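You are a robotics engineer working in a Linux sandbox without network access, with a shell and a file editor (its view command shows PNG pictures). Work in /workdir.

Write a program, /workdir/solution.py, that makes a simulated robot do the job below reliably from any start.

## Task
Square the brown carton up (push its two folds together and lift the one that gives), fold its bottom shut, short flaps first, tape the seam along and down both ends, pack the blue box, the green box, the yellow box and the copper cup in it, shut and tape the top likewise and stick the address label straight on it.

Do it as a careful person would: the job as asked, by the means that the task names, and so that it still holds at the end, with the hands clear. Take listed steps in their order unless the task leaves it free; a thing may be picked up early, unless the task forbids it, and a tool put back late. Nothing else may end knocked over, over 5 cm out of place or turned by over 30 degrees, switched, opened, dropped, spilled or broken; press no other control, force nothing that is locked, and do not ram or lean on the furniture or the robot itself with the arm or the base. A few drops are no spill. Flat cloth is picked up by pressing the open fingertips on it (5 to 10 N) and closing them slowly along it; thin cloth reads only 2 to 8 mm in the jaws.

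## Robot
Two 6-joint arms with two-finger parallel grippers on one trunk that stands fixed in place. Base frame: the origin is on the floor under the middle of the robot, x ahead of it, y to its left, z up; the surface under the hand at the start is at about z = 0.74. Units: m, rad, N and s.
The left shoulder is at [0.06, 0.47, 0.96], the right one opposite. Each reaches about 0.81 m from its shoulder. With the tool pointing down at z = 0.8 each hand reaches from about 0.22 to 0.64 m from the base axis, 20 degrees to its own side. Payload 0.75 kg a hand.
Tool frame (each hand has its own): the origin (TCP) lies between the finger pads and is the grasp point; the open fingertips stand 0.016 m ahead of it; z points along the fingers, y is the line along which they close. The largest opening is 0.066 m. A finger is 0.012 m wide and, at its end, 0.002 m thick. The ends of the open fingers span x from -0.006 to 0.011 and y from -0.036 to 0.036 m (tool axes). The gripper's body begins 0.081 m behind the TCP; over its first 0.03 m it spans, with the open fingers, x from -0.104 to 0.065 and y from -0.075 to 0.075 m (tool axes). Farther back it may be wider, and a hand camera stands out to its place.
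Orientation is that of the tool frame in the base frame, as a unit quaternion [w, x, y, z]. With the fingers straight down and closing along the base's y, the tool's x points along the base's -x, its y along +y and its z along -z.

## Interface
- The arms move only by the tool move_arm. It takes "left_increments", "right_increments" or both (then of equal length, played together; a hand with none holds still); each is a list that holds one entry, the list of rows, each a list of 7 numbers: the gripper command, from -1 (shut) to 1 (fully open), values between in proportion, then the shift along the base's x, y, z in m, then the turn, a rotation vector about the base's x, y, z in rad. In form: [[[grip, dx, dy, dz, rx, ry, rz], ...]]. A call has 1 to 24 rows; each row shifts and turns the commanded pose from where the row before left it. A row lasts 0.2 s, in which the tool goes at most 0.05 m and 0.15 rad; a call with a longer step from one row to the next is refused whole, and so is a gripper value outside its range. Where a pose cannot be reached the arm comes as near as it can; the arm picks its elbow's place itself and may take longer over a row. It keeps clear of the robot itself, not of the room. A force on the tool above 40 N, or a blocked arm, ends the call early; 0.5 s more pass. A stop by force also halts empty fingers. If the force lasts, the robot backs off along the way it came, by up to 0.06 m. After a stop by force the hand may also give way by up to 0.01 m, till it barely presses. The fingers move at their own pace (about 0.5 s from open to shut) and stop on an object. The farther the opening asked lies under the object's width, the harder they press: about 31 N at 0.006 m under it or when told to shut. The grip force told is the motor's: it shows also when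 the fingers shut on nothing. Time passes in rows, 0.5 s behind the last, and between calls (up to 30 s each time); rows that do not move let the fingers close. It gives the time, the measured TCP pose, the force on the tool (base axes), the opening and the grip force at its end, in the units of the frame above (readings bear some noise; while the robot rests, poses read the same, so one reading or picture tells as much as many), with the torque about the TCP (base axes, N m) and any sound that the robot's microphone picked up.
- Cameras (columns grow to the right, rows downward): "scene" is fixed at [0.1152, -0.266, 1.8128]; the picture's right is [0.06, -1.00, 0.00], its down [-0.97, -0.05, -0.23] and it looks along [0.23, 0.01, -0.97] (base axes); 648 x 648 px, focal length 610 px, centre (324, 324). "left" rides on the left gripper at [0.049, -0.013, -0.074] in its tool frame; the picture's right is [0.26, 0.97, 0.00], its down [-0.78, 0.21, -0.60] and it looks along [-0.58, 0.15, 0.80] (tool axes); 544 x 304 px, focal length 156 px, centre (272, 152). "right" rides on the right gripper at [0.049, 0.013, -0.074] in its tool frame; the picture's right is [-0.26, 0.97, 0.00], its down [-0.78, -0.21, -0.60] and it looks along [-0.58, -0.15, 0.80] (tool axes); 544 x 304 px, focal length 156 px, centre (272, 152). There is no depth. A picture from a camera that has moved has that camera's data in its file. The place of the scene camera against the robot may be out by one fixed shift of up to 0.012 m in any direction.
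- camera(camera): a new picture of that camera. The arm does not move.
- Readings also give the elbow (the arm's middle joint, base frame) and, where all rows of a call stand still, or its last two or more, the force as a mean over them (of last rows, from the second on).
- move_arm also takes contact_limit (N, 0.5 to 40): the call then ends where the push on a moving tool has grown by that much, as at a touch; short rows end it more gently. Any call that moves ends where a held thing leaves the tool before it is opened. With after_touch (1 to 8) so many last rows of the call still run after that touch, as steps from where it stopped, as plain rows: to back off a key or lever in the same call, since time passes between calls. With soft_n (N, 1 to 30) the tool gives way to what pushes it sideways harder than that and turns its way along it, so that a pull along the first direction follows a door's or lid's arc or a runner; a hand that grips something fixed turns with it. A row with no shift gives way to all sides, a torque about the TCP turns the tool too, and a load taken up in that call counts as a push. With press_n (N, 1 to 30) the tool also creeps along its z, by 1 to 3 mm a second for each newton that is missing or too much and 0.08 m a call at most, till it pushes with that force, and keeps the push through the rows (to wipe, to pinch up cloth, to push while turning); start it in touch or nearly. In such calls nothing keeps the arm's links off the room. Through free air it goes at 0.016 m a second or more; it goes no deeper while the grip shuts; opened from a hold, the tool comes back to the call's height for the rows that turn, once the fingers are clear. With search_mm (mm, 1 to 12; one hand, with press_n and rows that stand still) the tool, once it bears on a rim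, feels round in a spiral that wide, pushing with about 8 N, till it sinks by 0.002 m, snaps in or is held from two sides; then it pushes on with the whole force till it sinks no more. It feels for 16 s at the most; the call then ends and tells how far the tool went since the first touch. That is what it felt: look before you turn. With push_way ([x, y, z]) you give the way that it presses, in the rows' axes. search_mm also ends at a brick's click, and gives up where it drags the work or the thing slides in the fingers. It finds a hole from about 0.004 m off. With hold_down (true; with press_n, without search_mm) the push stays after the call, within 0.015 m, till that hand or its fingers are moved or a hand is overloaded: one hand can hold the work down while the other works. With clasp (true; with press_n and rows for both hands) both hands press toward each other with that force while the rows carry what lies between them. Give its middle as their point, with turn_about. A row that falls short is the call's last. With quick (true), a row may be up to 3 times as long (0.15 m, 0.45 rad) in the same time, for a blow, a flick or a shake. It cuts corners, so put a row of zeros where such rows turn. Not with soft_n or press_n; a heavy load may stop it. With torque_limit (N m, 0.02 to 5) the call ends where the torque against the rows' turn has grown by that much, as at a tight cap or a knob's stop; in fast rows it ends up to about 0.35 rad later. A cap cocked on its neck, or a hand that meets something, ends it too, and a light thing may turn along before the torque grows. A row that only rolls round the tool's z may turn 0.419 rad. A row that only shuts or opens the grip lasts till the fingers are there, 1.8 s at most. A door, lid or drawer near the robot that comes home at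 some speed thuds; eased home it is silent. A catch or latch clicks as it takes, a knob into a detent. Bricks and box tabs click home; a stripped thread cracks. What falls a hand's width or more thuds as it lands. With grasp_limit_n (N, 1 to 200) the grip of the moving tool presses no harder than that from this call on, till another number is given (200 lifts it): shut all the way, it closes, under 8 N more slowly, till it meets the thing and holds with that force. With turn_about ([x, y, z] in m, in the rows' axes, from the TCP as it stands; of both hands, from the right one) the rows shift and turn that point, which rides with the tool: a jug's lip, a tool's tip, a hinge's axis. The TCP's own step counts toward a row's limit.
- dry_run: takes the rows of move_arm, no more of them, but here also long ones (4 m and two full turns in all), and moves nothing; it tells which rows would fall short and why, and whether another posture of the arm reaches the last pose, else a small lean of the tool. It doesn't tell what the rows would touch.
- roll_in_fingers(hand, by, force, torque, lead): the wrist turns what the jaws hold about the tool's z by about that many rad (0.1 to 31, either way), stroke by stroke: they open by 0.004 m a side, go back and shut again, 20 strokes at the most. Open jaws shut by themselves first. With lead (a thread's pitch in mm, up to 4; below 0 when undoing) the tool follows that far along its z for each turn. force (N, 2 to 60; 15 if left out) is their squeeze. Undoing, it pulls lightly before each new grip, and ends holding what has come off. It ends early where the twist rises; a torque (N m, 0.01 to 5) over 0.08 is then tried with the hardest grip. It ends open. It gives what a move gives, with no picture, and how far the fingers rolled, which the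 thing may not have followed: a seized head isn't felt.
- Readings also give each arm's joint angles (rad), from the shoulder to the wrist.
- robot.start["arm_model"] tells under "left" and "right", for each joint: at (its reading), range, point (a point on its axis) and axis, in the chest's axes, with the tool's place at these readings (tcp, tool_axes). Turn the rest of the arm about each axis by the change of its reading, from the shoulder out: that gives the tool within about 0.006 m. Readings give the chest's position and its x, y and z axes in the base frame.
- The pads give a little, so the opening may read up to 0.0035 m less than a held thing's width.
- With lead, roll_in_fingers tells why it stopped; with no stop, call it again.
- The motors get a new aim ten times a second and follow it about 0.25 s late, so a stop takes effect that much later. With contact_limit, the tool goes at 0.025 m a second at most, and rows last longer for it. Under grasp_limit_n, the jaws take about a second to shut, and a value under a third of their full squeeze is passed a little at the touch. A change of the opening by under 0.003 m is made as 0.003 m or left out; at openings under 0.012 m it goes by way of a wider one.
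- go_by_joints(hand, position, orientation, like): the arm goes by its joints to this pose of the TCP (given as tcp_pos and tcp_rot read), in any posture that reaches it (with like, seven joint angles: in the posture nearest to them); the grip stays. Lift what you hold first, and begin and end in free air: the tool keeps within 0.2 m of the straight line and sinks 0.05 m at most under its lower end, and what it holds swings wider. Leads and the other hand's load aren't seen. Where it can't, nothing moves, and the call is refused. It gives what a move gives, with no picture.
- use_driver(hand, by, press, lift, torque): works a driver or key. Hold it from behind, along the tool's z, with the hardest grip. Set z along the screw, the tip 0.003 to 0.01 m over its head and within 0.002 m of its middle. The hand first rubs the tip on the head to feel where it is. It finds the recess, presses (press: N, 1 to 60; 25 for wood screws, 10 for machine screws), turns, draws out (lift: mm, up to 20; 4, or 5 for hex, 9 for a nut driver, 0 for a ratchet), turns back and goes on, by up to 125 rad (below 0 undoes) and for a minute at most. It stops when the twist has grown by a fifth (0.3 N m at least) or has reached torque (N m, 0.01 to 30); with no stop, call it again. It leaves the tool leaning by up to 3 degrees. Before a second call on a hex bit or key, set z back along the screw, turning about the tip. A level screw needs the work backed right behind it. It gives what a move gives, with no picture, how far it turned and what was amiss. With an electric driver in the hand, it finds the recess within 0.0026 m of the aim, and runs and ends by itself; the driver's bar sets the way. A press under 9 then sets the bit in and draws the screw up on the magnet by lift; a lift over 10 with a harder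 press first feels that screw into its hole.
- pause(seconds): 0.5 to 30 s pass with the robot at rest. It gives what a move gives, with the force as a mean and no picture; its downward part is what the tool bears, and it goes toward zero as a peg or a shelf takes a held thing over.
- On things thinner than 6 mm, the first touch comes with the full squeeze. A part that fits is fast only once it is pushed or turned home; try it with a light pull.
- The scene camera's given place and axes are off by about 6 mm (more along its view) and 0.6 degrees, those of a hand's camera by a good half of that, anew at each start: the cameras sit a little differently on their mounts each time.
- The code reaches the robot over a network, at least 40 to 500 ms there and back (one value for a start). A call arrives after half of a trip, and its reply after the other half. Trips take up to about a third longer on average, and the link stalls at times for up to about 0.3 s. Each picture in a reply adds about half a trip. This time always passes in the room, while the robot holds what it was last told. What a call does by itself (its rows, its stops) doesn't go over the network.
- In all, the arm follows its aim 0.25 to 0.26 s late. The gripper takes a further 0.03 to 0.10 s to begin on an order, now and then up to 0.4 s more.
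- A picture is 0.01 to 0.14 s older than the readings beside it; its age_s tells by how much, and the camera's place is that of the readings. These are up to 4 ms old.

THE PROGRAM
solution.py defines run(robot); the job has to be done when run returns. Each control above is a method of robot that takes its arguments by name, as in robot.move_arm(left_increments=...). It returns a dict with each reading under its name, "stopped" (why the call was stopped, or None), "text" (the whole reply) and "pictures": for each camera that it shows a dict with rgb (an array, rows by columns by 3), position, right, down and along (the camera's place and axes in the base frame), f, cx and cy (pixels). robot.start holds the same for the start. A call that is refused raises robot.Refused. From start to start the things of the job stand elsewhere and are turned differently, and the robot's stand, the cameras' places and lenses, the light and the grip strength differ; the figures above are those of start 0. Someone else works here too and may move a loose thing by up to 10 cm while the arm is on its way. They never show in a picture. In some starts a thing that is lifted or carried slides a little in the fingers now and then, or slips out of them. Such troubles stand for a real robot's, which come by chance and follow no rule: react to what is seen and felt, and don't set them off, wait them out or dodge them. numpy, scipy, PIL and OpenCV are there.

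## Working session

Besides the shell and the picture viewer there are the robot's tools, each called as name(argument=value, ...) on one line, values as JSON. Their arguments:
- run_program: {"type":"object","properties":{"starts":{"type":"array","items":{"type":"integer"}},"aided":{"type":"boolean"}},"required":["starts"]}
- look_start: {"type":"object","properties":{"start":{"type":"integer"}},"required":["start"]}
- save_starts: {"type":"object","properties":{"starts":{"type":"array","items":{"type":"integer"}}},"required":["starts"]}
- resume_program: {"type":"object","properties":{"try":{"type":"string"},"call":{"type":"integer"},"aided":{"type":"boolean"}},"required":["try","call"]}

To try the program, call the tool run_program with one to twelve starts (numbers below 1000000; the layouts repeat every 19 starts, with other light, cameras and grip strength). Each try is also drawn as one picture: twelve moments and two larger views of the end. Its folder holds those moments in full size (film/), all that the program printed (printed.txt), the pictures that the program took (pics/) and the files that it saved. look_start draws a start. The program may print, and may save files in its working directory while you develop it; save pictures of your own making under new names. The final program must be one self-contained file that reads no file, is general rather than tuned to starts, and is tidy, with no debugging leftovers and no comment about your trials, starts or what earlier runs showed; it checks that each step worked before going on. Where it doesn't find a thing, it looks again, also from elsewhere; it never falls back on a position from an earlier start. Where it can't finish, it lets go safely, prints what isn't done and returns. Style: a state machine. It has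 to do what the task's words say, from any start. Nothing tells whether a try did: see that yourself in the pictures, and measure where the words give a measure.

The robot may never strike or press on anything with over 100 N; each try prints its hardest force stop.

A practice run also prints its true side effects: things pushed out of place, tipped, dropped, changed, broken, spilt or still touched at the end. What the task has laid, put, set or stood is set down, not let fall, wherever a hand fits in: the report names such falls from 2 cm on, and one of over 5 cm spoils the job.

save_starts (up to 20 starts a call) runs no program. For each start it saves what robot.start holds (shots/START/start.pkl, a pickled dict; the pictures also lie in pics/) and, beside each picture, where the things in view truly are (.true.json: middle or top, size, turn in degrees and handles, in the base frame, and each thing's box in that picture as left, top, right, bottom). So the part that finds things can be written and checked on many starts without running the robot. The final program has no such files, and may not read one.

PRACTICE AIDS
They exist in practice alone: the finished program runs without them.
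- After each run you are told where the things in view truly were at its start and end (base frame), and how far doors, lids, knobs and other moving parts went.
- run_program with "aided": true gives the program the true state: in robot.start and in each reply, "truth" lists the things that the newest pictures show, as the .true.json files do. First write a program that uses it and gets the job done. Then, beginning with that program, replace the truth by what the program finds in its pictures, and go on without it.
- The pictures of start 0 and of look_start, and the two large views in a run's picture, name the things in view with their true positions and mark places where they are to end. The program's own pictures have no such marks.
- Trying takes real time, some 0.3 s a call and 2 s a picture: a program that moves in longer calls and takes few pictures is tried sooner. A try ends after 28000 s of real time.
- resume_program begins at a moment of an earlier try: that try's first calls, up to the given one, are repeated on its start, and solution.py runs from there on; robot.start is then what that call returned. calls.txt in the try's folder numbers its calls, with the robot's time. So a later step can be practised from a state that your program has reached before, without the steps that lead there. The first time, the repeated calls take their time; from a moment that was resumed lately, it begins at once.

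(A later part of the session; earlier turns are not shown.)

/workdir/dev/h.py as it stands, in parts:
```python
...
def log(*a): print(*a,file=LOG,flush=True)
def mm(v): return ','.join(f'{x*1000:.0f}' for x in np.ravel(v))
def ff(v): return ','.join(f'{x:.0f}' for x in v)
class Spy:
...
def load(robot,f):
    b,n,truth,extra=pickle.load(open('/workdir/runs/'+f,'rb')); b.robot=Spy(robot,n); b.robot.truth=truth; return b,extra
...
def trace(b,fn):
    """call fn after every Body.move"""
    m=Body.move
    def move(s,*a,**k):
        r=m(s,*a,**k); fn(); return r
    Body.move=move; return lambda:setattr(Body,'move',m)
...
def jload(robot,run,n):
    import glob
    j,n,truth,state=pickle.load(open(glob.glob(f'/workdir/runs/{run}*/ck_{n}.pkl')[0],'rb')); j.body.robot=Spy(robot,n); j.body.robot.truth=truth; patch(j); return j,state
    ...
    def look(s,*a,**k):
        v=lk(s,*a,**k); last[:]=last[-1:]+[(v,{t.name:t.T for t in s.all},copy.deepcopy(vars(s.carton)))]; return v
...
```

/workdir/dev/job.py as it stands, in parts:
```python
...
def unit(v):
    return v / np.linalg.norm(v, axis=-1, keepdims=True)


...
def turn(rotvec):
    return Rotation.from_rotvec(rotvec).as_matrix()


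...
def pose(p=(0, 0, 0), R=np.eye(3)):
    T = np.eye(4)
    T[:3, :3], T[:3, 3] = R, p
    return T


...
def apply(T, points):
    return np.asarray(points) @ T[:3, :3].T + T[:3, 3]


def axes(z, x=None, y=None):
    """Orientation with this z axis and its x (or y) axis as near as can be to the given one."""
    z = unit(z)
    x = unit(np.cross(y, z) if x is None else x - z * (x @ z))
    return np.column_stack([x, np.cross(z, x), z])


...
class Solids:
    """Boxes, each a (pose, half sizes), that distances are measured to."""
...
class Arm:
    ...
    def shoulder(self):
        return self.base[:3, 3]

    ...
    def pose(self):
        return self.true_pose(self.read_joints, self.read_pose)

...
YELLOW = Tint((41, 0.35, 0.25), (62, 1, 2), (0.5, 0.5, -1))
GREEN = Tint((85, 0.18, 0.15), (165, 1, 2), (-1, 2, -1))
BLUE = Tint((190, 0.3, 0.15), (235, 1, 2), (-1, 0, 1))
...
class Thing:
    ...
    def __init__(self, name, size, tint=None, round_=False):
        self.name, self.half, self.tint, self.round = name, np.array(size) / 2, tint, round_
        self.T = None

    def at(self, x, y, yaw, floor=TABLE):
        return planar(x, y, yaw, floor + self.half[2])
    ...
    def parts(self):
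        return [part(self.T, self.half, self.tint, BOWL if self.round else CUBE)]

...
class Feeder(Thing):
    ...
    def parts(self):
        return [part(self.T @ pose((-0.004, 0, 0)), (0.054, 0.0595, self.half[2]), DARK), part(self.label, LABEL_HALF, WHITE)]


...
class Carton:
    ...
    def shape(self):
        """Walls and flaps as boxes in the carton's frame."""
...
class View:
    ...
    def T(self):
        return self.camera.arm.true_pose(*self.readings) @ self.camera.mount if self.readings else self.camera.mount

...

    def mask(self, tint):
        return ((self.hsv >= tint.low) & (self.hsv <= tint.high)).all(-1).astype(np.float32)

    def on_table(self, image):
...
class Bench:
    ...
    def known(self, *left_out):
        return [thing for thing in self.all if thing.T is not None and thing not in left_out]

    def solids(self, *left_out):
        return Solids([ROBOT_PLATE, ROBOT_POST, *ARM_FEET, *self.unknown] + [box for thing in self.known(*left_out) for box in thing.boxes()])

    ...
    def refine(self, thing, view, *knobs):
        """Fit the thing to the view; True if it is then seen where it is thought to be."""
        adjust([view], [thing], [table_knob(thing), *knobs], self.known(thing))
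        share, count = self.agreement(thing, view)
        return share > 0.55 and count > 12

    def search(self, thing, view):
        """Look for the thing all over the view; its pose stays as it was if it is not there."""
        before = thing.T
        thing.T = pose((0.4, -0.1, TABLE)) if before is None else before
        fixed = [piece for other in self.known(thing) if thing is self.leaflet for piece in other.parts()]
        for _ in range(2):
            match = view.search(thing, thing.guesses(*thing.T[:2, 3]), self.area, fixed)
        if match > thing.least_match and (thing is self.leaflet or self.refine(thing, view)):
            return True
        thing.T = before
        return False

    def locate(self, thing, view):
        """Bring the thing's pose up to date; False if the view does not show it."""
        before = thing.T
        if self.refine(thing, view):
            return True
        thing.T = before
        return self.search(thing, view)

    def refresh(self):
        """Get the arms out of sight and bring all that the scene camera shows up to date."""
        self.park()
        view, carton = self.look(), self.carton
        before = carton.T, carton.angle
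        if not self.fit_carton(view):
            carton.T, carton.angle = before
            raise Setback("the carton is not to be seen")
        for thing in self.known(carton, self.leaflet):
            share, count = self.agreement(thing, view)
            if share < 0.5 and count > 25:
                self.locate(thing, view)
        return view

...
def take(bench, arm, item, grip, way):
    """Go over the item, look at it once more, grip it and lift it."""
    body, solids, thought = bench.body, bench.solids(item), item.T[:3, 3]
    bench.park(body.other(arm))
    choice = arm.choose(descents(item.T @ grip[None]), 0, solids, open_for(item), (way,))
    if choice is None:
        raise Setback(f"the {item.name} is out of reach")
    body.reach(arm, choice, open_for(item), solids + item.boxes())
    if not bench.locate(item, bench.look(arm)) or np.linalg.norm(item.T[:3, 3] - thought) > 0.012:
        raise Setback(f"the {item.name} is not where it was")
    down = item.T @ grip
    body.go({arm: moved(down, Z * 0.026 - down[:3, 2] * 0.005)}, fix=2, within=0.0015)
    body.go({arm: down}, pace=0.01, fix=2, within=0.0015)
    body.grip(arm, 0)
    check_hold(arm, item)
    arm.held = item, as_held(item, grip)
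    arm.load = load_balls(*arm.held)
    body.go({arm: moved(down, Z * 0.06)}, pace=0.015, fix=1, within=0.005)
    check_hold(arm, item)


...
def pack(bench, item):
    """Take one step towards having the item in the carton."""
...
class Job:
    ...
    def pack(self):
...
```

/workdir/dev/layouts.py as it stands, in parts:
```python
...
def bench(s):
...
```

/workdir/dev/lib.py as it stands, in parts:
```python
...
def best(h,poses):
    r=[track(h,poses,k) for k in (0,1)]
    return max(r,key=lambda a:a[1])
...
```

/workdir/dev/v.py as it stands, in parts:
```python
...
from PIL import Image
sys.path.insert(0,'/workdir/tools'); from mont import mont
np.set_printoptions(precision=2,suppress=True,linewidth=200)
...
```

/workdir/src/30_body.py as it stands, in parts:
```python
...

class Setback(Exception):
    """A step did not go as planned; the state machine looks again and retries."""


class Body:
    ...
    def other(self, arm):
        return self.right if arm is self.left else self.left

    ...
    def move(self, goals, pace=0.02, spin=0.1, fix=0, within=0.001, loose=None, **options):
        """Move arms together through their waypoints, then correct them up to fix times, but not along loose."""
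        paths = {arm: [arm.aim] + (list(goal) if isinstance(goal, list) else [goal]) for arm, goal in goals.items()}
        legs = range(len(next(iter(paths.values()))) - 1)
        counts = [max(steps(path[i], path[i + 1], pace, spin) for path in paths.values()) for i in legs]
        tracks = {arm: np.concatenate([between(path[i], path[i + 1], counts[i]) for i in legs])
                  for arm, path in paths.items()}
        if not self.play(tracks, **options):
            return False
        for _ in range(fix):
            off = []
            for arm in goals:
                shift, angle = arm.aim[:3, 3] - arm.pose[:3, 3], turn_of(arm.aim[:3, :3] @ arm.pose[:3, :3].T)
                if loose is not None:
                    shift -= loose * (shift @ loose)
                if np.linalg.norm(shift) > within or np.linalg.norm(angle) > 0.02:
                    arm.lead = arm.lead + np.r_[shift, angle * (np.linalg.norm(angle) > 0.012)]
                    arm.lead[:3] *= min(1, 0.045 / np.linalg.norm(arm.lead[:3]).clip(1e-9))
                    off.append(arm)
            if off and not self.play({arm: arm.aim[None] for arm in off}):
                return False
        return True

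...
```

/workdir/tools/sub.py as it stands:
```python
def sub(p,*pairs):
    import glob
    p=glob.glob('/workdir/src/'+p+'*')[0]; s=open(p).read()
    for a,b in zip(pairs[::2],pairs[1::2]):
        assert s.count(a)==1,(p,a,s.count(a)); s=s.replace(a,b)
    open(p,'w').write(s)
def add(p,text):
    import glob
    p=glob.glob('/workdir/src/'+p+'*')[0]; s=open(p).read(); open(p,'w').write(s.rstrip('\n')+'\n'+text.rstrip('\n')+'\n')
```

View /workdir/view/m.png

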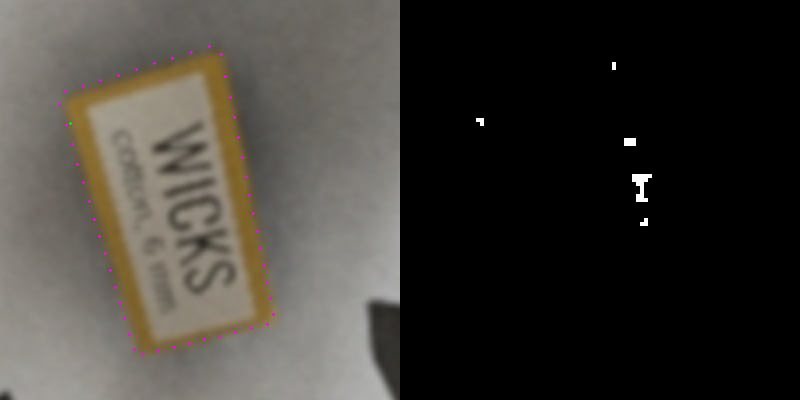

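```bash
cd /workdir && cut -c1-170 runs/116_start29/log.txt | sed -n '/^554 pack/,$p' | grep -v "^[0-9]* pack" | head -34; cat > /tmp/g.py <<'E'
import sys; sys.path.insert(0,'/workdir/dev')
from job import *
import pickle,glob,json
d='/workdir/runs/116_start29/'
p=None
for n in sorted(int(f.split('ck_')[1][:-4]) for f in glob.glob(d+'ck_*.pkl')):
    j,*_=pickle.load(open(d+f'ck_{n}.pkl','rb')); c=[i for i in j.bench.items if i.round][0]
    if c.T is not None and (p is None or np.abs(c.T[:3,3]-p).max()>.003): p=c.T[:3,3]; print(n,p)
E
tools/py /tmp/g.py
```

```text
    555 seen C(361,-225) y-40 r0 a88/88 s90,90,0,0 l90,90,6,4 [kb90 fb90 lb90 rb90] err cart(-4,-1;-1)
  > 555 take left yellow box
    581 seen C(361,-225) y-40 r0 a88/88 s90,90,0,0 l90,90,7,4 [kb90 fb90 lb90 rb90] err cart(-4,-1;-1)
  > 581 clasp_and_lead
  ! 619 move_arm stopped in row 1 (right hand): the force on the tool passed its limit at 42 N (the reading []
  SETBACK 619 a move was stopped ['pack', 'bring', 'lay_on_side', 'g', 'clasp_and_lead', 'go']
    636 seen C(348,-195) y-62 r0 a88/88 s90,90,0,0 l90,90,7,2 [kb90 kt5 fb90 lb90 rb90] err cart(-4,-1;-0)
  > 636 clasp_and_lead
    689 seen C(395,-200) y-63 r-90 a88/88 s90,90,0,0 l90,90,6,-1 [kb90 kt4 fb90 lb90 rb90] err cart(-4,-2;0)
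  > 689 pinch_and_lead right
    727 seen C(404,-201) y-4 r180 a88/88 s90,90,0,0 l90,90,4,-1 [kb90 kt4 fb90 lb90 rb90] err cart(-3,-2;0)
  > 727 take left green box
    755 seen C(404,-201) y-4 r180 a88/88 s90,90,0,0 l90,90,4,-1 [kb90 kt4 fb90 lb90 rb90] err cart(-3,-2;0)
  > 755 take right green box
    804 seen C(404,-201) y-4 r180 a88/88 s90,90,0,0 l90,90,4,-1 [kb90 kt4 fb90 lb90 rb90] err cart(-3,-2;0)
  > 804 take left yellow box
    828 seen C(404,-201) y-4 r180 a88/88 s90,90,0,0 l90,90,4,-1 [kb90 kt4 fb90 lb90 rb90] err cart(-3,-2;0)
  > 828 take right yellow box
  SETBACK 838 the yellow box is not where it was ['pack', 'pack', 'g', 'take']
    849 seen C(404,-201) y-4 r180 a88/88 s90,90,0,0 l90,90,4,-1 [kb90 kt4 fb90 lb90 rb90] err cart(-3,-2;0)
  > 849 take right yellow box
    900 seen C(397,-198) y-8 r180 a88/88 s90,90,0,0 l90,90,4,-1 [kb90 kt4 fb90 lb90 rb90] err cart(-3,-1;0)
  > 900 take left blue box
    927 seen C(397,-198) y-8 r180 a88/88 s90,90,0,0 l90,90,4,-1 [kb90 kt4 fb90 lb90 rb90] err cart(-3,-2;0)
  > 927 take right blue box
    979 seen C(397,-198) y-8 r180 a88/88 s90,90,0,0 l90,90,4,-1 [kb90 kt4 fb90 lb90 rb90] err cart(-3,-1;0)
  SETBACK 979 there is no way to move the copper cup ['pack', 'pack', 'make_room']
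    983 seen C(397,-198) y-8 r180 a88/[] s90,90,0,0 l90,90,4,-1 [kt4] err cart(-3,-1;0)
  SETBACK 983 there is no way to move the copper cup ['pack', 'pack', 'make_room']
    987 seen C(397,-198) y-8 r180 a88/[] s90,90,0,0 l90,90,4,-1 [kt4] err cart(-3,-2;0)
  SETBACK 987 there is no way to move the copper cup ['pack', 'pack', 'make_room']
988 END pack cart(-3,-2;0) labe(-0,-2;-1) tape(-6,-2;0) copp(173,-701;43) leaf(-1,-7;-3)
989  address(470,185,815)y-90t0 blue(429,-193,762)y-109t5 copper(274,194,761)y-23t0 green(364,-170,761)y-95t0 yellow(484,-175,759)y65t0
real 938 s
101 [ 0.44017467 -0.51887206  0.761     ]
986 [ 0.44564069 -0.50738127  0.761     ]
```

View /workdir/runs/116_start29/p_sb619.png

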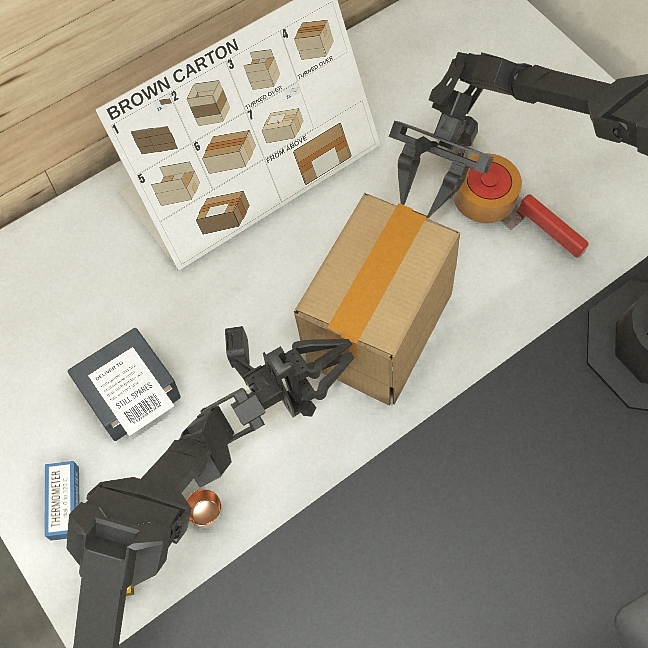

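```bash
cd /workdir && cat src/60_turning.py; sed -n '596,620p' runs/116_start29/calls.txt | awk '{printf "%s %s %s;",$1,$2,substr($4,1,2)}'
```

```text
# ---------------------------------------------------------------- moving and turning the carton

CLASP_OPENING, CLASP_SQUEEZE = 0.04, 0.009
PINCH_OPENING = 0.05


def carton_path(carton, goal, held, hop, late=0.0):
    """Poses of the carton, led by its point held, to the goal. If it is to rest on another face there, the edge
    between the two faces is drawn to its last place while that point rises over it; then it rolls over this edge.
    The share late of the drawing is left for the roll."""
    start = carton.T
    down, new_down = -start[2, :3], -goal[2, :3]
    rolls = abs(down @ new_down) < 0.5
    edge, axis, peak = held, X, 0.0
    if rolls:
        points = corners(carton.shape())
        edge, axis = sum(d * (points @ d).max() for d in (down, new_down)), goal[:3, :3] @ np.cross(new_down, down)
        peak = math.atan2((edge - held) @ new_down, (edge - held) @ down)
    first, last, yaw = apply(start, edge), apply(goal, edge), wrap(bearing(start[:3, 0]) - bearing(goal[:3, 0]))

    def rolled(angle):
        return swung(goal, last, axis * (angle - math.pi / 2)) if rolls else goal

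    path = [start]
    for part in np.linspace(0, 1, 2 + int(max(peak / 0.18, abs(yaw) / 0.25, np.linalg.norm(last - first) / 0.04))):
        to_go = 1 - part ** (2 if rolls else 1)
        path.append(moved(swung(rolled(peak * part), last, Z * yaw * to_go), flat(first - last) * (late + (1 - late) * to_go) + Z * hop))
    if rolls:
        path += [moved(rolled(peak + (math.pi / 2 - peak) * part), flat(first - last) * late * (1 - part) + Z * (hop + (0.003 - hop) * part))
                 for part in (0.25, 0.5, 0.75, 1)]
    return np.array(path + [goal])


def clear_path(carton, path, solids):
    """Least distance between the carton, all along the path, and the solids."""
    return solids.gap([box for T in path[1:] for box in placed(T, carton.shape())])


def flap_grips(arm, carton, flap):
    """Tool poses in the carton's frame that pinch the edge of the long flap with this frame, and their costs."""
    own, grips, costs = Solids(carton.shape()), [], []
    for slant, place, flip in itertools.product(rad(np.arange(-60, 61, 15)), (-0.07, -0.035, 0, 0.035, 0.07), (1, -1)):
        grips.append(flap @ pose((place, 0, FLAP - 0.01), axes(-Z * math.cos(slant) + X * math.sin(slant), y=flip * Y)))
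        costs.append(0.15 * abs(slant) + 3 * abs(place))
    free = arm.hand_gap(np.array(grips), own, PINCH_OPENING) > 0.008
    return np.array(grips)[free], np.array(costs)[free]


def plan_pinch(arm, carton, goal, solids):
    """How one hand takes a long flap and leads the carton to the goal, and the carton's path; None if it cannot.
    To be stood up, it is taken by its upper flap, which bends outwards under the load."""
    lying, end, plans = carton.way in (ON_FRONT, ON_BACK), carton.upper_end, []
    for side in [int(np.sign(carton.T[2, 1]))] if lying else [1, -1]:
        path = carton_path(carton, goal, LONG_HINGE * vec(0, side, end), 0.01 if lying else 0.002)
        if clear_path(carton, path, solids) > 0.004:
            flap = carton.flap(True, end, side) @ pose(R=turn(X * end * rad(-12) * lying))
            grips, costs = flap_grips(arm, carton, flap)
            away = pose(flap[:3, 2] * 0.04)
            choice = arm.choose(np.concatenate([[path[0] @ away], path, [goal @ away]])[None] @ grips[:, None], costs, solids, PINCH_OPENING)
            plans += [(choice, path)] if choice else []
    return max(plans, key=lambda plan: plan[0].score, default=None)


def pinch_and_lead(bench, arm, choice, goal):
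    body = bench.body
    body.reach(arm, choice, PINCH_OPENING, bench.solids())
    bench.confirm(bench.carton)
    body.go({arm: choice.poses[1]}, pace=0.012, fix=2, within=0.0015)
    body.grip(arm, 0)
    if arm.width < 0.0008:
        raise Setback("the flap is not between the fingers")
    for T in choice.poses[2:-1]:
        body.go({arm: T}, pace=0.015, fix=1, within=0.002)
    bench.carton.T = goal
    body.grip(arm, PINCH_OPENING)
    body.go({arm: choice.poses[-1]}, fix=1, within=0.005)


def plan_clasp(arm, carton, path, held, solids):
    """How the fingertips of one hand press on an end wall, at the height of the point held, all along the carton's path."""
    own, out, paths, costs = Solids(carton.shape()), X * np.sign(carton.T[1, 0] * arm.shoulder[1]), [], []
    for slant, round_, flip in itertools.product(rad([10, 20, 30, 40]), rad(np.arange(0, 360, 15)), (1, -1)):
        across = vec(0, math.cos(round_), math.sin(round_))
        R = axes(-out * math.cos(slant) + across * math.sin(slant), y=flip * np.cross(X, across))
        grip = pose(out * HALF_LENGTH + held - R @ vec(0.011 if R[:, 0] @ out < 0 else -0.006, 0, 0.016), R)
        if arm.hand_gap(grip, own, CLASP_OPENING) > 0.006:
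            apart = moved(grip, out * 0.025)
            paths.append(np.concatenate([[path[0] @ apart], path @ grip, [path[-1] @ apart]]))
            costs.append(0.6 * slant)
    return arm.choose(paths, np.array(costs), solids, CLASP_OPENING)


def clasp_and_lead(bench, plan, goal):
    body = bench.body

    def axis(i):
        return unit(plan[body.left].poses[i, :3, 3] - plan[body.right].poses[i, :3, 3])

    def hands(i, gap):
        return {arm: moved(choice.poses[i], -arm.sign * gap * axis(i)) for arm, choice in plan.items()}

    for arm, choice in plan.items():
        body.reach(arm, choice, CLASP_OPENING, bench.solids())
    bench.confirm(bench.carton)
    body.go(hands(1, 0.012), fix=1)
    body.go(hands(1, 0.003), pace=0.005, fix=1, within=0.0015)
    for i in range(1, len(plan[body.left].poses) - 1):
        body.go(hands(i, -CLASP_SQUEEZE), pace=0.008, fix=1, within=0.002, loose=axis(i))
    bench.carton.T = goal
    body.go(hands(-2, 0.008), pace=0.005)
    body.go(hands(-1, 0.005), pace=0.01, fix=1, within=0.004)


def swept(carton, path, plan):
    """The boxes that the carton and the arms take up on their way."""
    return ([box for T in path for box in placed(T, carton.shape())]
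            + [box for arm, choice in plan.items() for q in choice.joints for box in arm.boxes(q)])


def lay_on_side(bench):
    """Roll the carton, between both hands, from its legs onto a long wall, with its open end towards the robot."""
    body, carton, solids = bench.body, bench.carton, bench.solids(bench.carton, *bench.items)
    now, goals, best = bearing(carton.T[:3, 0]), [], (0, None)
    for x, y, yaw in itertools.product(np.arange(0.33, 0.5, 0.02), np.arange(-0.26, -0.11, 0.03), rad([-45, -55, -65, -75, -88])):
        both = [resting(x, y, now + wrap(yaw - now, math.pi), way) for way in (ON_FRONT, ON_BACK)]
        goals.append(max(both, key=lambda T: T[0, 2]))
    goals.sort(key=lambda T: np.linalg.norm(T[:2, 3] - carton.T[:2, 3]) + 0.1 * abs(wrap(bearing(T[:3, 0]) - now)))
    for late, goal in itertools.product((0, 0.3, 0.55), goals):
        if best[0] > (0.3 if late else 0.6):
            break
        held = goal[2, :3] * 0.035
        path, lying = carton_path(carton, goal, held, 0.006, late), carton.as_if(goal)
        room = clear_path(carton, path, solids)
        if room < 0.004 or corners(lying.boxes())[:, 0].min() < bench.near_edge - 0.03:
            continue
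        plan = {body.left: plan_clasp(body.left, carton, path, held, solids)}
        if least_score(plan.values()) > best[0]:
            plan[body.right] = plan_clasp(body.right, carton, path, held, solids)
        score = min(least_score(plan.values()), room / 0.02)
        if score > best[0] and any(plan_pinch(body.right, lying, T, solids) for T in standing_near(lying, UPRIGHT)):
            best = (score, (path, plan))
    if best[1] is None:
        raise Setback("there is no room to turn the carton over")
    path, plan = best[1]
    if not clear_one(bench, swept(carton, path, plan)):
        clasp_and_lead(bench, plan, path[-1])


def standing_near(carton, way):
    """Poses near by in which the lying carton could be stood up."""
    x, y = carton.T[:2, 3]
    return [resting(x + dx, y + dy, bearing(carton.T[:3, 0]) + spin, way)
            for dx, dy, spin in itertools.product((-0.03, 0, -0.06, 0.03, 0.06), (0, -0.04, 0.04), rad([0, 20, -20])) if x + dx > 0.33]


def best_places(bench, way, yaws, worth):
    """Poses in which the carton could rest that way with its seam at the yaws (degrees), and their worth.
    The best come first: those that are near and amid other good ones."""
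    carton, solids = bench.carton, bench.solids(bench.carton, *bench.items)
    now = bearing(carton.T[:3, 0])
    spans = np.arange(max(0.32, bench.near_edge + 0.08), 0.5, 0.02), np.arange(-0.3, -0.05, 0.02), rad(yaws)
    poses = [resting(x, y, now + wrap(yaw - now, math.pi), way) for x, y, yaw in itertools.product(*spans)]
    scores = np.array([max(worth(carton.as_if(T), solids), 0) if solids.gap(placed(T, carton.shape())) > 0.012 else 0 for T in poses])
    around = uniform_filter(scores.reshape([len(span) for span in spans]), 3, mode=("constant", "constant", "nearest")).ravel()
    rank = np.minimum(scores, around) - np.array([np.linalg.norm(T[:2, 3] - carton.T[:2, 3]) for T in poses]) / 2
    return [(scores[i], poses[i]) for i in np.argsort(-rank) if scores[i] > 0]


def bring(bench, way, yaws, worth):
    """True if the carton rests that way where worth(carton, solids) is good enough; if not, take a step towards that."""
    body, carton, solids = bench.body, bench.carton, bench.solids(bench.carton, *bench.items)
    present = worth(carton, solids) if carton.way == way else -np.inf
    if present > 0.45:
        return True
    if {carton.way, way} == {BOTTOM_UP, UPRIGHT}:
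        lay_on_side(bench)
        return False
    anywhere = [(0, T) for T in standing_near(carton, way) if carton.way != way]
    for score, goal in best_places(bench, way, yaws, worth) + anywhere:
        if present > max(score - 0.2, 0):
            return True
        if carton.shut:
            if slide(bench, body.right, carton, goal):
                return False
            continue
        for arm in (body.right, body.left):
            plan = plan_pinch(arm, carton, goal, solids)
            if plan and plan[0].score > 0.3:
                choice, path = plan
                if not clear_one(bench, swept(carton, path, {arm: choice})):
                    pinch_and_lead(bench, arm, choice, goal)
                return False
    raise Setback("the carton cannot be brought to a place to work at")
596 894.7 mo;597 895.6 mo;598 895.7 ca;599 896.7 mo;600 897.5 mo;601 898.5 mo;602 899.6 mo;603 900.5 mo;604 901.3 mo;605 902.1 mo;606 903.4 mo;607 904.2 mo;608 905.5 mo;609 906.3 mo;610 907.5 mo;611 908.6 mo;612 909.8 mo;613 910.6 mo;614 912.3 mo;615 913.1 mo;616 914.6 mo;617 915.4 mo;618 917.0 mo;619 918.2 mo;620 918.3 ca;
```

```bash
cd /workdir && ls runs/116_start29/ | grep ck_5 | tr '\n' ' '; cat >> dev/h.py <<'E'

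def arm_trace(j,arms=None):
    b=j.body; k=[0]
    def fn():
        c=b.robot.truth.get('brown carton',{})
        log(k[0],b.robot.n,*[f"{a.side[0]} e{mm(a.pose[:3,3]-a.aim[:3,3])} ld{mm(a.lead[:3])} F{ff(a.force)} |" for a in arms or b.arms],mm(c.get('centre',0)),c.get('yaw'),c.get('tilt')); k[0]+=1
    return trace(b,fn),fn
E
cat > solution.py <<'E'
import sys; sys.path.insert(0,'/workdir/dev')
from h import *
def run(robot):
    j,s=jload(robot,'116_start29',576); un,fn=arm_trace(j)
    try: j.pack()
    except Setback as e: log(e)
    fn()
E
grep -B1 "581 seen" runs/116_start29/log.txt | head -1
```

```text
ck_516.pkl ck_534.pkl ck_554.pkl ck_578.pkl 578 pack
```

```bash
cd /workdir && sed -i 's/576/578/' solution.py
```

```text
(no output)
```

resume_program(try="116_start29", call=578, aided=true)

```text
start 29: the program ran to its end; ended at 921 s after 43 calls; force stops 1, the hardest at 40 N; side effects: spares carton right is still touched; spares carton left is still touched; picture: runs/121_start29/film.png
truly, at the start (base frame, m): brown carton middle [0.37, -0.125, 0.742], turned -90.0 degrees; blue box middle [0.52, 0.035, 0.756], turned -175.0 degrees; brown carton inside top [0.325, -0.125, 0.818], turned -90.0 degrees; green box middle [0.258, 0.043, 0.754], turned -105.0 degrees; yellow box middle [0.422, 0.041, 0.752], turned 67.0 degrees; copper cup middle [0.274, 0.194, 0.761], turned -23.0 degrees; address label middle [0.47, 0.185, 0.815], turned -90.0 degrees; label feeder middle [0.496, 0.185, 0.777], turned -90.0 degrees; brown carton left bottom flap middle [0.285, -0.09, 0.748], turned to 0.0 degrees (shut 90.0, open 0.0); brown carton front bottom flap middle [0.281, -0.125, 0.742], turned to 0.0 degrees (shut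 90.0, open 0.0); brown carton left wall middle [0.37, -0.09, 0.748], turned to 2.0 degrees (shut 90.0, open 0.0); brown carton back bottom flap middle [0.281, -0.275, 0.751], turned to 0.0 degrees (shut 90.0, open 0.0); brown carton back wall middle [0.37, -0.275, 0.751], turned to 178.0 degrees (shut 90.0, open 0.0); brown carton left top flap middle [0.455, -0.09, 0.748], turned to 0.0 degrees (shut 90.0, open 0.0); brown carton front top flap middle [0.459, -0.125, 0.742], turned to 0.0 degrees (shut 90.0, open 0.0); brown carton back top flap middle [0.459, -0.275, 0.751], turned to 0.0 degrees (shut 90.0, open 0.0)
truly, at the end (base frame, m): brown carton middle [0.295, -0.221, 0.866], turned -63.0 degrees; blue box middle [0.41, 0.351, 0.756], turned -30.0 degrees; brown carton inside top [0.364, -0.186, 0.911], turned -63.0 degrees; green box middle [0.337, 0.278, 0.754], turned -180.0 degrees; yellow box middle [0.269, 0.355, 0.752], turned 61.0 degrees; copper cup middle [0.274, 0.194, 0.761], turned -23.0 degrees; address label middle [0.47, 0.185, 0.815], turned -90.0 degrees; brown carton left wall middle [0.314, -0.089, 0.866], turned to 88.1 degrees (shut 90.0, open 0.0); brown carton right wall middle [0.416, -0.288, 0.866], turned to 88.1 degrees (shut 90.0, open 0.0); brown carton right bottom flap middle [0.4, -0.253, 0.913], turned to 89.9 degrees (shut 90.0, open 0.0); brown carton left bottom flap middle [0.33, -0.123, 0.913], turned to 89.9 degrees (shut 90.0, open 0.0); brown carton left top flap middle [0.314, -0.089, 0.781], turned to 0.5 degrees (shut 90.0, open 0.0); brown carton back bottom flap middle [0.4, -0.173, 0.917], turned to 90.1 degrees (shut 90.0, open 0.0); brown carton right top flap middle [0.416, -0.288, 0.781], turned to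 -0.6 degrees (shut 90.0, open 0.0); brown carton front bottom flap middle [0.329, -0.204, 0.917], turned to 90.2 degrees (shut 90.0, open 0.0); brown carton back wall middle [0.434, -0.155, 0.866], turned to 91.9 degrees (shut 90.0, open 0.0)
truly, parts that move: brown carton left bottom flap turns from 90 (shut) to 0 (open) degrees: 0 at the start, 0 to 152.7 on the way, 89.9 at the end; brown carton front bottom flap turns from 90 (shut) to 0 (open) degrees: 0 at the start, -6.1 to 90.3 on the way, 90.2 at the end; brown carton left wall turns from 90 (shut) to 0 (open) degrees: 2 at the start, 2 to 135 on the way, 88.1 at the end; brown carton back bottom flap turns from 90 (shut) to 0 (open) degrees: 0 at the start, -8 to 90.4 on the way, 90.1 at the end; brown carton back wall turns from 90 (shut) to 0 (open) degrees: 178 at the start, 45 to 178 on the way, 91.9 at the end; brown carton left top flap turns from 90 (shut) to 0 (open) degrees: 0 at the start, 0 to 0.5 on the way, 0.5 at the end; brown carton front top flap turns from 90 (shut) to 0 (open) degrees: 0 at the start, -0.1 to 7.9 on the way, 1.1 at the end; brown carton back top flap turns from 90 (shut) to 0 (open) degrees: 0 at the start, -0.2 to 17.5 on the way, 12.1 at the end
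```

```bash
cd /workdir && cut -c1-150 runs/121*/log.txt
```

```text
0 592 l e-0,1,-6 ld2,-0,4 F-0,-1,1 | r e0,0,-2 ld0,0,0 F1,1,0 | 316,-283,866 -39.0 90
1 597 l e1,2,-7 ld2,-0,4 F-1,1,1 | r e-1,-0,-2 ld4,1,4 F-10,1,2 | 316,-283,866 -39.0 90
2 600 l e-0,-1,-2 ld3,-4,8 F-2,11,4 | r e-1,1,-4 ld3,2,13 F10,-2,-5 | 316,-283,866 -39.0 90
3 602 l e-0,-1,-1 ld3,-4,8 F-3,11,4 | r e-0,1,-1 ld3,1,16 F8,-0,-6 | 316,-283,866 -39.0 90
4 604 l e-9,-1,-6 ld7,1,15 F-5,-2,-1 | r e5,-6,4 ld3,1,12 F0,-5,-0 | 316,-284,867 -37.0 90
5 606 l e-6,5,-10 ld10,4,28 F-3,-7,-7 | r e5,-5,3 ld4,2,13 F-1,-3,-1 | 316,-283,866 -37.0 90
6 608 l e-3,5,0 ld12,6,37 F-5,-7,-7 | r e7,-5,0 ld6,5,15 F12,-6,-5 | 315,-280,866 -38.0 90
7 610 l e-1,5,4 ld9,4,34 F-4,1,-2 | r e8,-5,1 ld4,2,14 F18,-6,-2 | 310,-265,869 -43.0 90
8 612 l e-1,4,0 ld5,-0,35 F-2,-3,-6 | r e7,-7,1 ld4,2,14 F15,-7,-3 | 290,-253,867 -53.0 90
9 614 l e-2,1,1 ld5,-0,35 F-2,-1,-6 | r e7,-8,0 ld2,1,11 F15,-10,-2 | 271,-244,878 -59.0 95
10 616 l e-1,5,0 ld4,-0,15 F-8,19,4 | r e3,-8,-0 ld-0,-0,10 F13,-10,-3 | 249,-233,879 -68.0 95
11 618 l e-2,3,-0 ld4,-0,15 F-10,15,3 | r e5,-10,4 ld3,1,6 F-6,-10,4 | 271,-227,870 -67.0 91
12 620 l e-0,2,5 ld4,-0,8 F-10,20,9 | r e10,-8,14 ld-1,-1,-9 F7,-12,30 | 293,-220,866 -65.0 91
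  ! 621 move_arm stopped in row 4 (right hand): the force on the tool passed its limit at 40 N (the reading []
13 621 l e0,0,0 ld0,0,0 F5,-6,-7 | r e0,0,0 ld0,0,0 F12,-1,4 | 296,-221,866 -63.0 91
a move was stopped
14 621 l e0,0,0 ld0,0,0 F5,-6,-7 | r e0,0,0 ld0,0,0 F12,-1,4 | 296,-221,866 -63.0 91
```

```bash
cd /workdir && python3 - <<'E'
import sys; sys.path.insert(0,'/workdir/tools')
from sub import *
sub('60','''    own, out, paths, costs = Solids(carton.shape()), X * np.sign(carton.T[1, 0] * arm.shoulder[1]), [], []
    for slant, round_, flip in itertools.product(rad([10, 20, 30, 40]), rad(np.arange(0, 360, 15)), (1, -1)):
        across = vec(0, math.cos(round_), math.sin(round_))
        R = axes(-out * math.cos(slant) + across * math.sin(slant), y=flip * np.cross(X, across))
        grip = pose(out * HALF_LENGTH + held - R @ vec(0.011 if R[:, 0] @ out < 0 else -0.006, 0, 0.016), R)
''','''    own, paths, costs = Solids(carton.shape()), [], []
    wall = carton.wall(False, np.sign(carton.T[1, 0] * arm.shoulder[1]))
    out = wall[:3, 1]
    for slant, round_, flip in itertools.product(rad([10, 20, 30, 40]), rad(np.arange(0, 360, 15)), (1, -1)):
        across = turn(out * round_) @ Z
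        R = axes(-out * math.cos(slant) + across * math.sin(slant), y=flip * np.cross(out, across))
        grip = pose(apply(wall, Y * CARD / 2) + held - R @ vec(0.011 if R[:, 0] @ out < 0 else -0.006, 0, 0.016), R)
''','CLASP_OPENING, CLASP_SQUEEZE = 0.04, 0.009','CLASP_OPENING, CLASP_SQUEEZE = 0.04, 0.011',
'''    for late, goal in itertools.product((0, 0.3, 0.55), goals):
        if best[0] > (0.3 if late else 0.6):
            break
        held = goal[2, :3] * 0.035
''','''    for late, height, goal in itertools.product((0, 0.3, 0.55), (0.005, 0.035), goals):
        if best[0] > (0.3 if late or height > 0.01 else 0.6):
            break
        held = goal[2, :3] * 0 + Z * height
''')
sub('30','''                    shift -= loose * (shift @ loose)
''','''                    shift -= loose * (shift @ loose)
                if np.linalg.norm(arm.force) > HARD_PUSH:
                    shift -= unit(arm.force) * min(shift @ unit(arm.force), 0)
''','''

class Setback(Exception):''','''
# An arm that pushes harder than this is not corrected any further that way.
HARD_PUSH = 24


class Setback(Exception):''')
sub('45','''    def mask(self, tint):
        return ((self.hsv >= tint.low) & (self.hsv <= tint.high)).all(-1).astype(np.float32)''','''    def mask(self, tint):
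        tint = SHADED_YELLOW if tint is YELLOW and self.readings else tint
        return ((self.hsv >= tint.low) & (self.hsv <= tint.high)).all(-1).astype(np.float32)''')
sub('40','''GREEN = Tint''','''SHADED_YELLOW = YELLOW._replace(low=(34, 0.38, 0.25))
GREEN = Tint''','''        self.T = None

    def at(''','''        self.T, self.missed = None, False

    def at(''')
sub('50','''        fixed = [piece for other in self.known(thing) if thing is self.leaflet for piece in other.parts()]
''','''        others = self.known(thing) if thing is self.leaflet else self.known(self.carton, *self.items) if thing in self.items else []
        fixed = [piece for other in others for piece in other.parts()]
''','''    def refresh(self):''','''    def look_closely(self, arm, thing):
        """Bring the thing's pose up to date with the camera of the hand that is over it. If that does not show it,
        the scene camera has to look again, and is then believed."""
        before = thing.T
        if not self.refine(thing, self.look(arm)):
            thing.T, thing.missed = before, not thing.missed
        else:
            thing.missed = False
        if thing.missed or np.linalg.norm((thing.T - before)[:3, 3]) > 0.012:
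            raise Setback(f"the {thing.name} is not where it was")

    def refresh(self):''')
sub('55','''    body, solids, thought = bench.body, bench.solids(item), item.T[:3, 3]''','''    body, solids = bench.body, bench.solids(item)''',
'''    if not bench.locate(item, bench.look(arm)) or np.linalg.norm(item.T[:3, 3] - thought) > 0.012:
        raise Setback(f"the {item.name} is not where it was")
''','''    bench.look_closely(arm, item)
''')
E
grep -n "held = goal" src/60*; cut -c1-130 runs/116_start19/log.txt | sed -n '/^411 fetch/,/^565 pack/p;/^1217 fetch/,/^1491/p'
```

```text
133:        held = goal[2, :3] * 0 + Z * height
411 fetch_gun
   gun 425 swing 70 rv -0,0,2 roller 364,-223,-103 err -3,-0,4 w 22
425 tape
   gun 428 swing 71 rv -0,0,1 roller 230,-224,-32 err -4,1,-5 w 22
   gun 431 swing 58 rv 1,-0,1 roller 454,-134,100 err -3,-1,-4 w 22
   gun 434 swing 47 rv -0,0,1 roller 466,-128,144 err -6,2,-3 w 22
   gun 437 swing 47 rv 1,0,1 roller 300,-203,31 err -5,1,0 w 22
   gun 440 swing 49 rv 1,0,1 roller 152,-1,55 err -4,1,-2 w 22
    446 ['heard: rip']
    448 ['heard: rip']
   gun 453 swing 53 rv 3,-0,0 roller 142,18,34 err -4,-0,-0 w 22
    457 ['heard: snap, rip, rip, rip']
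  SETBACK 457 the tape has parted ['tape', 'along_the_top', 'roll', 'rips']
461 tape
    462 ['heard: snap']
   gun 463 swing 53 rv -0,0,1 roller 157,-253,-2 err -5,2,-1 w 22
   gun 466 swing 52 rv -1,0,1 roller 435,-140,94 err -7,1,-1 w 22
   gun 469 swing 49 rv -1,-0,0 roller 451,-131,120 err -6,1,-2 w 22
   gun 472 swing 50 rv 0,0,1 roller 295,-196,24 err -5,2,-1 w 22
   gun 475 swing 50 rv -1,-0,-0 roller 146,0,55 err -5,-1,-1 w 22
    481 ['heard: rip']
    483 ['heard: rip']
   gun 488 swing 52 rv 1,0,-2 roller 142,8,35 err -5,-1,2 w 22
    492 ['heard: rip, rip, rip']
   gun 494 swing 50 rv -2,-0,1 roller 50,4,11 err -4,1,-1 w 22
    495 ['heard: rip, rip']
   gun 503 swing 49 rv -2,-0,1 roller 12,-1,11 err -4,1,-1 w 22
    504 ['heard: rip, rip']
    505 ['heard: rip, rip']
   gun 507 swing 49 rv -2,-0,1 roller -60,1,11 err -3,1,-2 w 22
    508 ['heard: rip, rip']
   gun 515 swing 50 rv 0,0,2 roller -135,3,30 err -5,2,-2 w 22
    521 ['heard: rip']
    523 ['heard: snap']
525 return_gun
547 check_tape
    551 seen C(357,-224) y-44 r0 a89/89 s90,90,0,0 l90,90,-2,2 [kb90 fb90 lb90 rb90] err cart(-3,1;-0)
   tape 0 scene ###########################
   tape 0 left ##########################
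   tape 1 right ##########################
565 pack
1217 fetch_gun
   gun 1232 swing 70 rv -0,0,2 roller 350,-237,-28 err -3,-1,4 w 22
1232 tape
   gun 1235 swing 71 rv -0,0,2 roller 208,-242,45 err -4,1,-2 w 22
   gun 1238 swing 58 rv 0,0,0 roller 432,-158,174 err -4,0,-3 w 22
   gun 1241 swing 47 rv -0,-0,0 roller 444,-152,212 err -5,1,-2 w 22
   gun 1244 swing 47 rv 0,0,1 roller 278,-217,105 err -5,1,0 w 22
   gun 1247 swing 47 rv -1,-0,-0 roller 145,-9,55 err -5,-1,-2 w 22
    1255 ['heard: rip']
    1257 ['heard: rip, rip']
   gun 1262 swing 52 rv 0,0,-3 roller 144,23,32 err -4,1,-1 w 22
    1266 ['heard: rip, rip, rip']
   gun 1268 swing 50 rv -2,-0,1 roller 51,4,12 err -4,-0,-1 w 22
    1269 ['heard: rip, rip']
   gun 1279 swing 49 rv -3,-0,1 roller 11,-1,12 err -5,-0,-1 w 22
    1280 ['heard: rip, rip']
    1281 ['heard: rip, rip']
   gun 1283 swing 49 rv -3,-0,1 roller -59,1,11 err -3,1,-1 w 22
    1284 ['heard: rip, rip']
   gun 1291 swing 50 rv 0,0,1 roller -133,4,31 err -4,2,-2 w 22
    1297 ['heard: snap, rip, snap, rip']
  SETBACK 1297 the tape does not run ['tape', 'down_the_wall', 'roll']
    1300 ['heard: rip']
1301 tape
    1302 ['heard: snap']
   gun 1306 swing 68 rv -0,0,3 roller 181,-242,85 err -5,1,-2 w 22
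   gun 1309 swing 58 rv 1,-0,2 roller 435,-158,168 err -4,0,-3 w 22
   gun 1312 swing 47 rv 1,0,2 roller 443,-151,212 err -5,1,-2 w 22
   gun 1315 swing 46 rv 1,0,2 roller 254,-226,108 err -5,2,2 w 22
   gun 1318 swing 48 rv 1,0,1 roller 150,2,51 err -4,-1,-2 w 22
    1325 ['heard: rip']
    1327 ['heard: rip']
   gun 1332 swing 52 rv 3,-0,-0 roller 147,21,33 err -6,-3,1 w 22
    1336 ['heard: rip, rip']
   gun 1338 swing 49 rv -3,-0,1 roller 42,-2,13 err -3,0,-1 w 22
    1339 ['heard: rip, rip']
   gun 1348 swing 48 rv -4,-0,2 roller 10,-2,12 err -4,1,-1 w 22
    1349 ['heard: rip, rip']
    1350 ['heard: rip, rip']
   gun 1352 swing 47 rv -3,-0,2 roller -61,-3,12 err -3,1,-1 w 22
    1353 ['heard: rip, rip']
   gun 1360 swing 50 rv 0,0,2 roller -132,11,37 err -5,1,-2 w 22
    1365 ['heard: snap, rip, snap, rip']
  SETBACK 1365 the tape does not run ['tape', 'down_the_wall', 'roll']
    1367 ['heard: rip']
1369 tape
    1370 ['heard: snap']
   gun 1374 swing 70 rv -1,0,2 roller 174,-245,77 err -4,-0,-1 w 22
   gun 1377 swing 56 rv 0,0,0 roller 419,-167,159 err -5,1,-2 w 22
   gun 1380 swing 42 rv -1,-0,-0 roller 417,-170,199 err -5,1,-1 w 22
   gun 1383 swing 64 rv 0,0,1 roller 122,-275,52 err -5,3,3 w 22
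   gun 1386 swing 42 rv -1,-0,-0 roller 417,-164,200 err -6,0,-1 w 22
   gun 1389 swing 43 rv -1,-0,-0 roller 272,-220,97 err -4,1,-0 w 22
   gun 1392 swing 43 rv -1,-0,-1 roller 151,-4,40 err -5,-1,-1 w 22
    1401 ['heard: rip']
    1403 ['heard: rip, rip']
   gun 1408 swing 50 rv 0,0,-2 roller 140,30,33 err -6,-1,2 w 22
    1412 ['heard: rip, rip']
   gun 1414 swing 47 rv -1,-0,0 roller 56,-0,13 err -4,0,-0 w 22
    1415 ['heard: rip, rip, rip']
   gun 1424 swing 46 rv -2,-0,1 roller 11,-1,12 err -4,1,-1 w 22
    1425 ['heard: rip, rip']
    1426 ['heard: rip, rip']
   gun 1428 swing 46 rv -2,-0,1 roller -59,-1,12 err -3,1,-1 w 22
    1429 ['heard: rip, rip']
   gun 1436 swing 48 rv 0,0,2 roller -135,10,30 err -3,1,-2 w 22
    1441 ['heard: snap, rip, snap, rip, rip']
  SETBACK 1441 the tape does not run ['tape', 'down_the_wall', 'roll']
1449 return_gun
    1454 ['heard: snap']
  ! 1467 move_arm stopped in row 1 (right hand): the held thing left the tool; the commanded pose is now the []
  ! 1468 move_arm stopped in row 4 (right hand): the force on the tool passed its limit at 56 N (the reading []
1471 check_tape
    1475 seen C(402,-243) y-35 r180 a89/89 s90,90,90,90 l90,90,90,90 [kt90 ft90 lt90 rt90] err cart(-3,2;-0)
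   tape 2 scene ###########################
   tape 2 left ...............###########
   tape 3 right ##########################
1491 label
```

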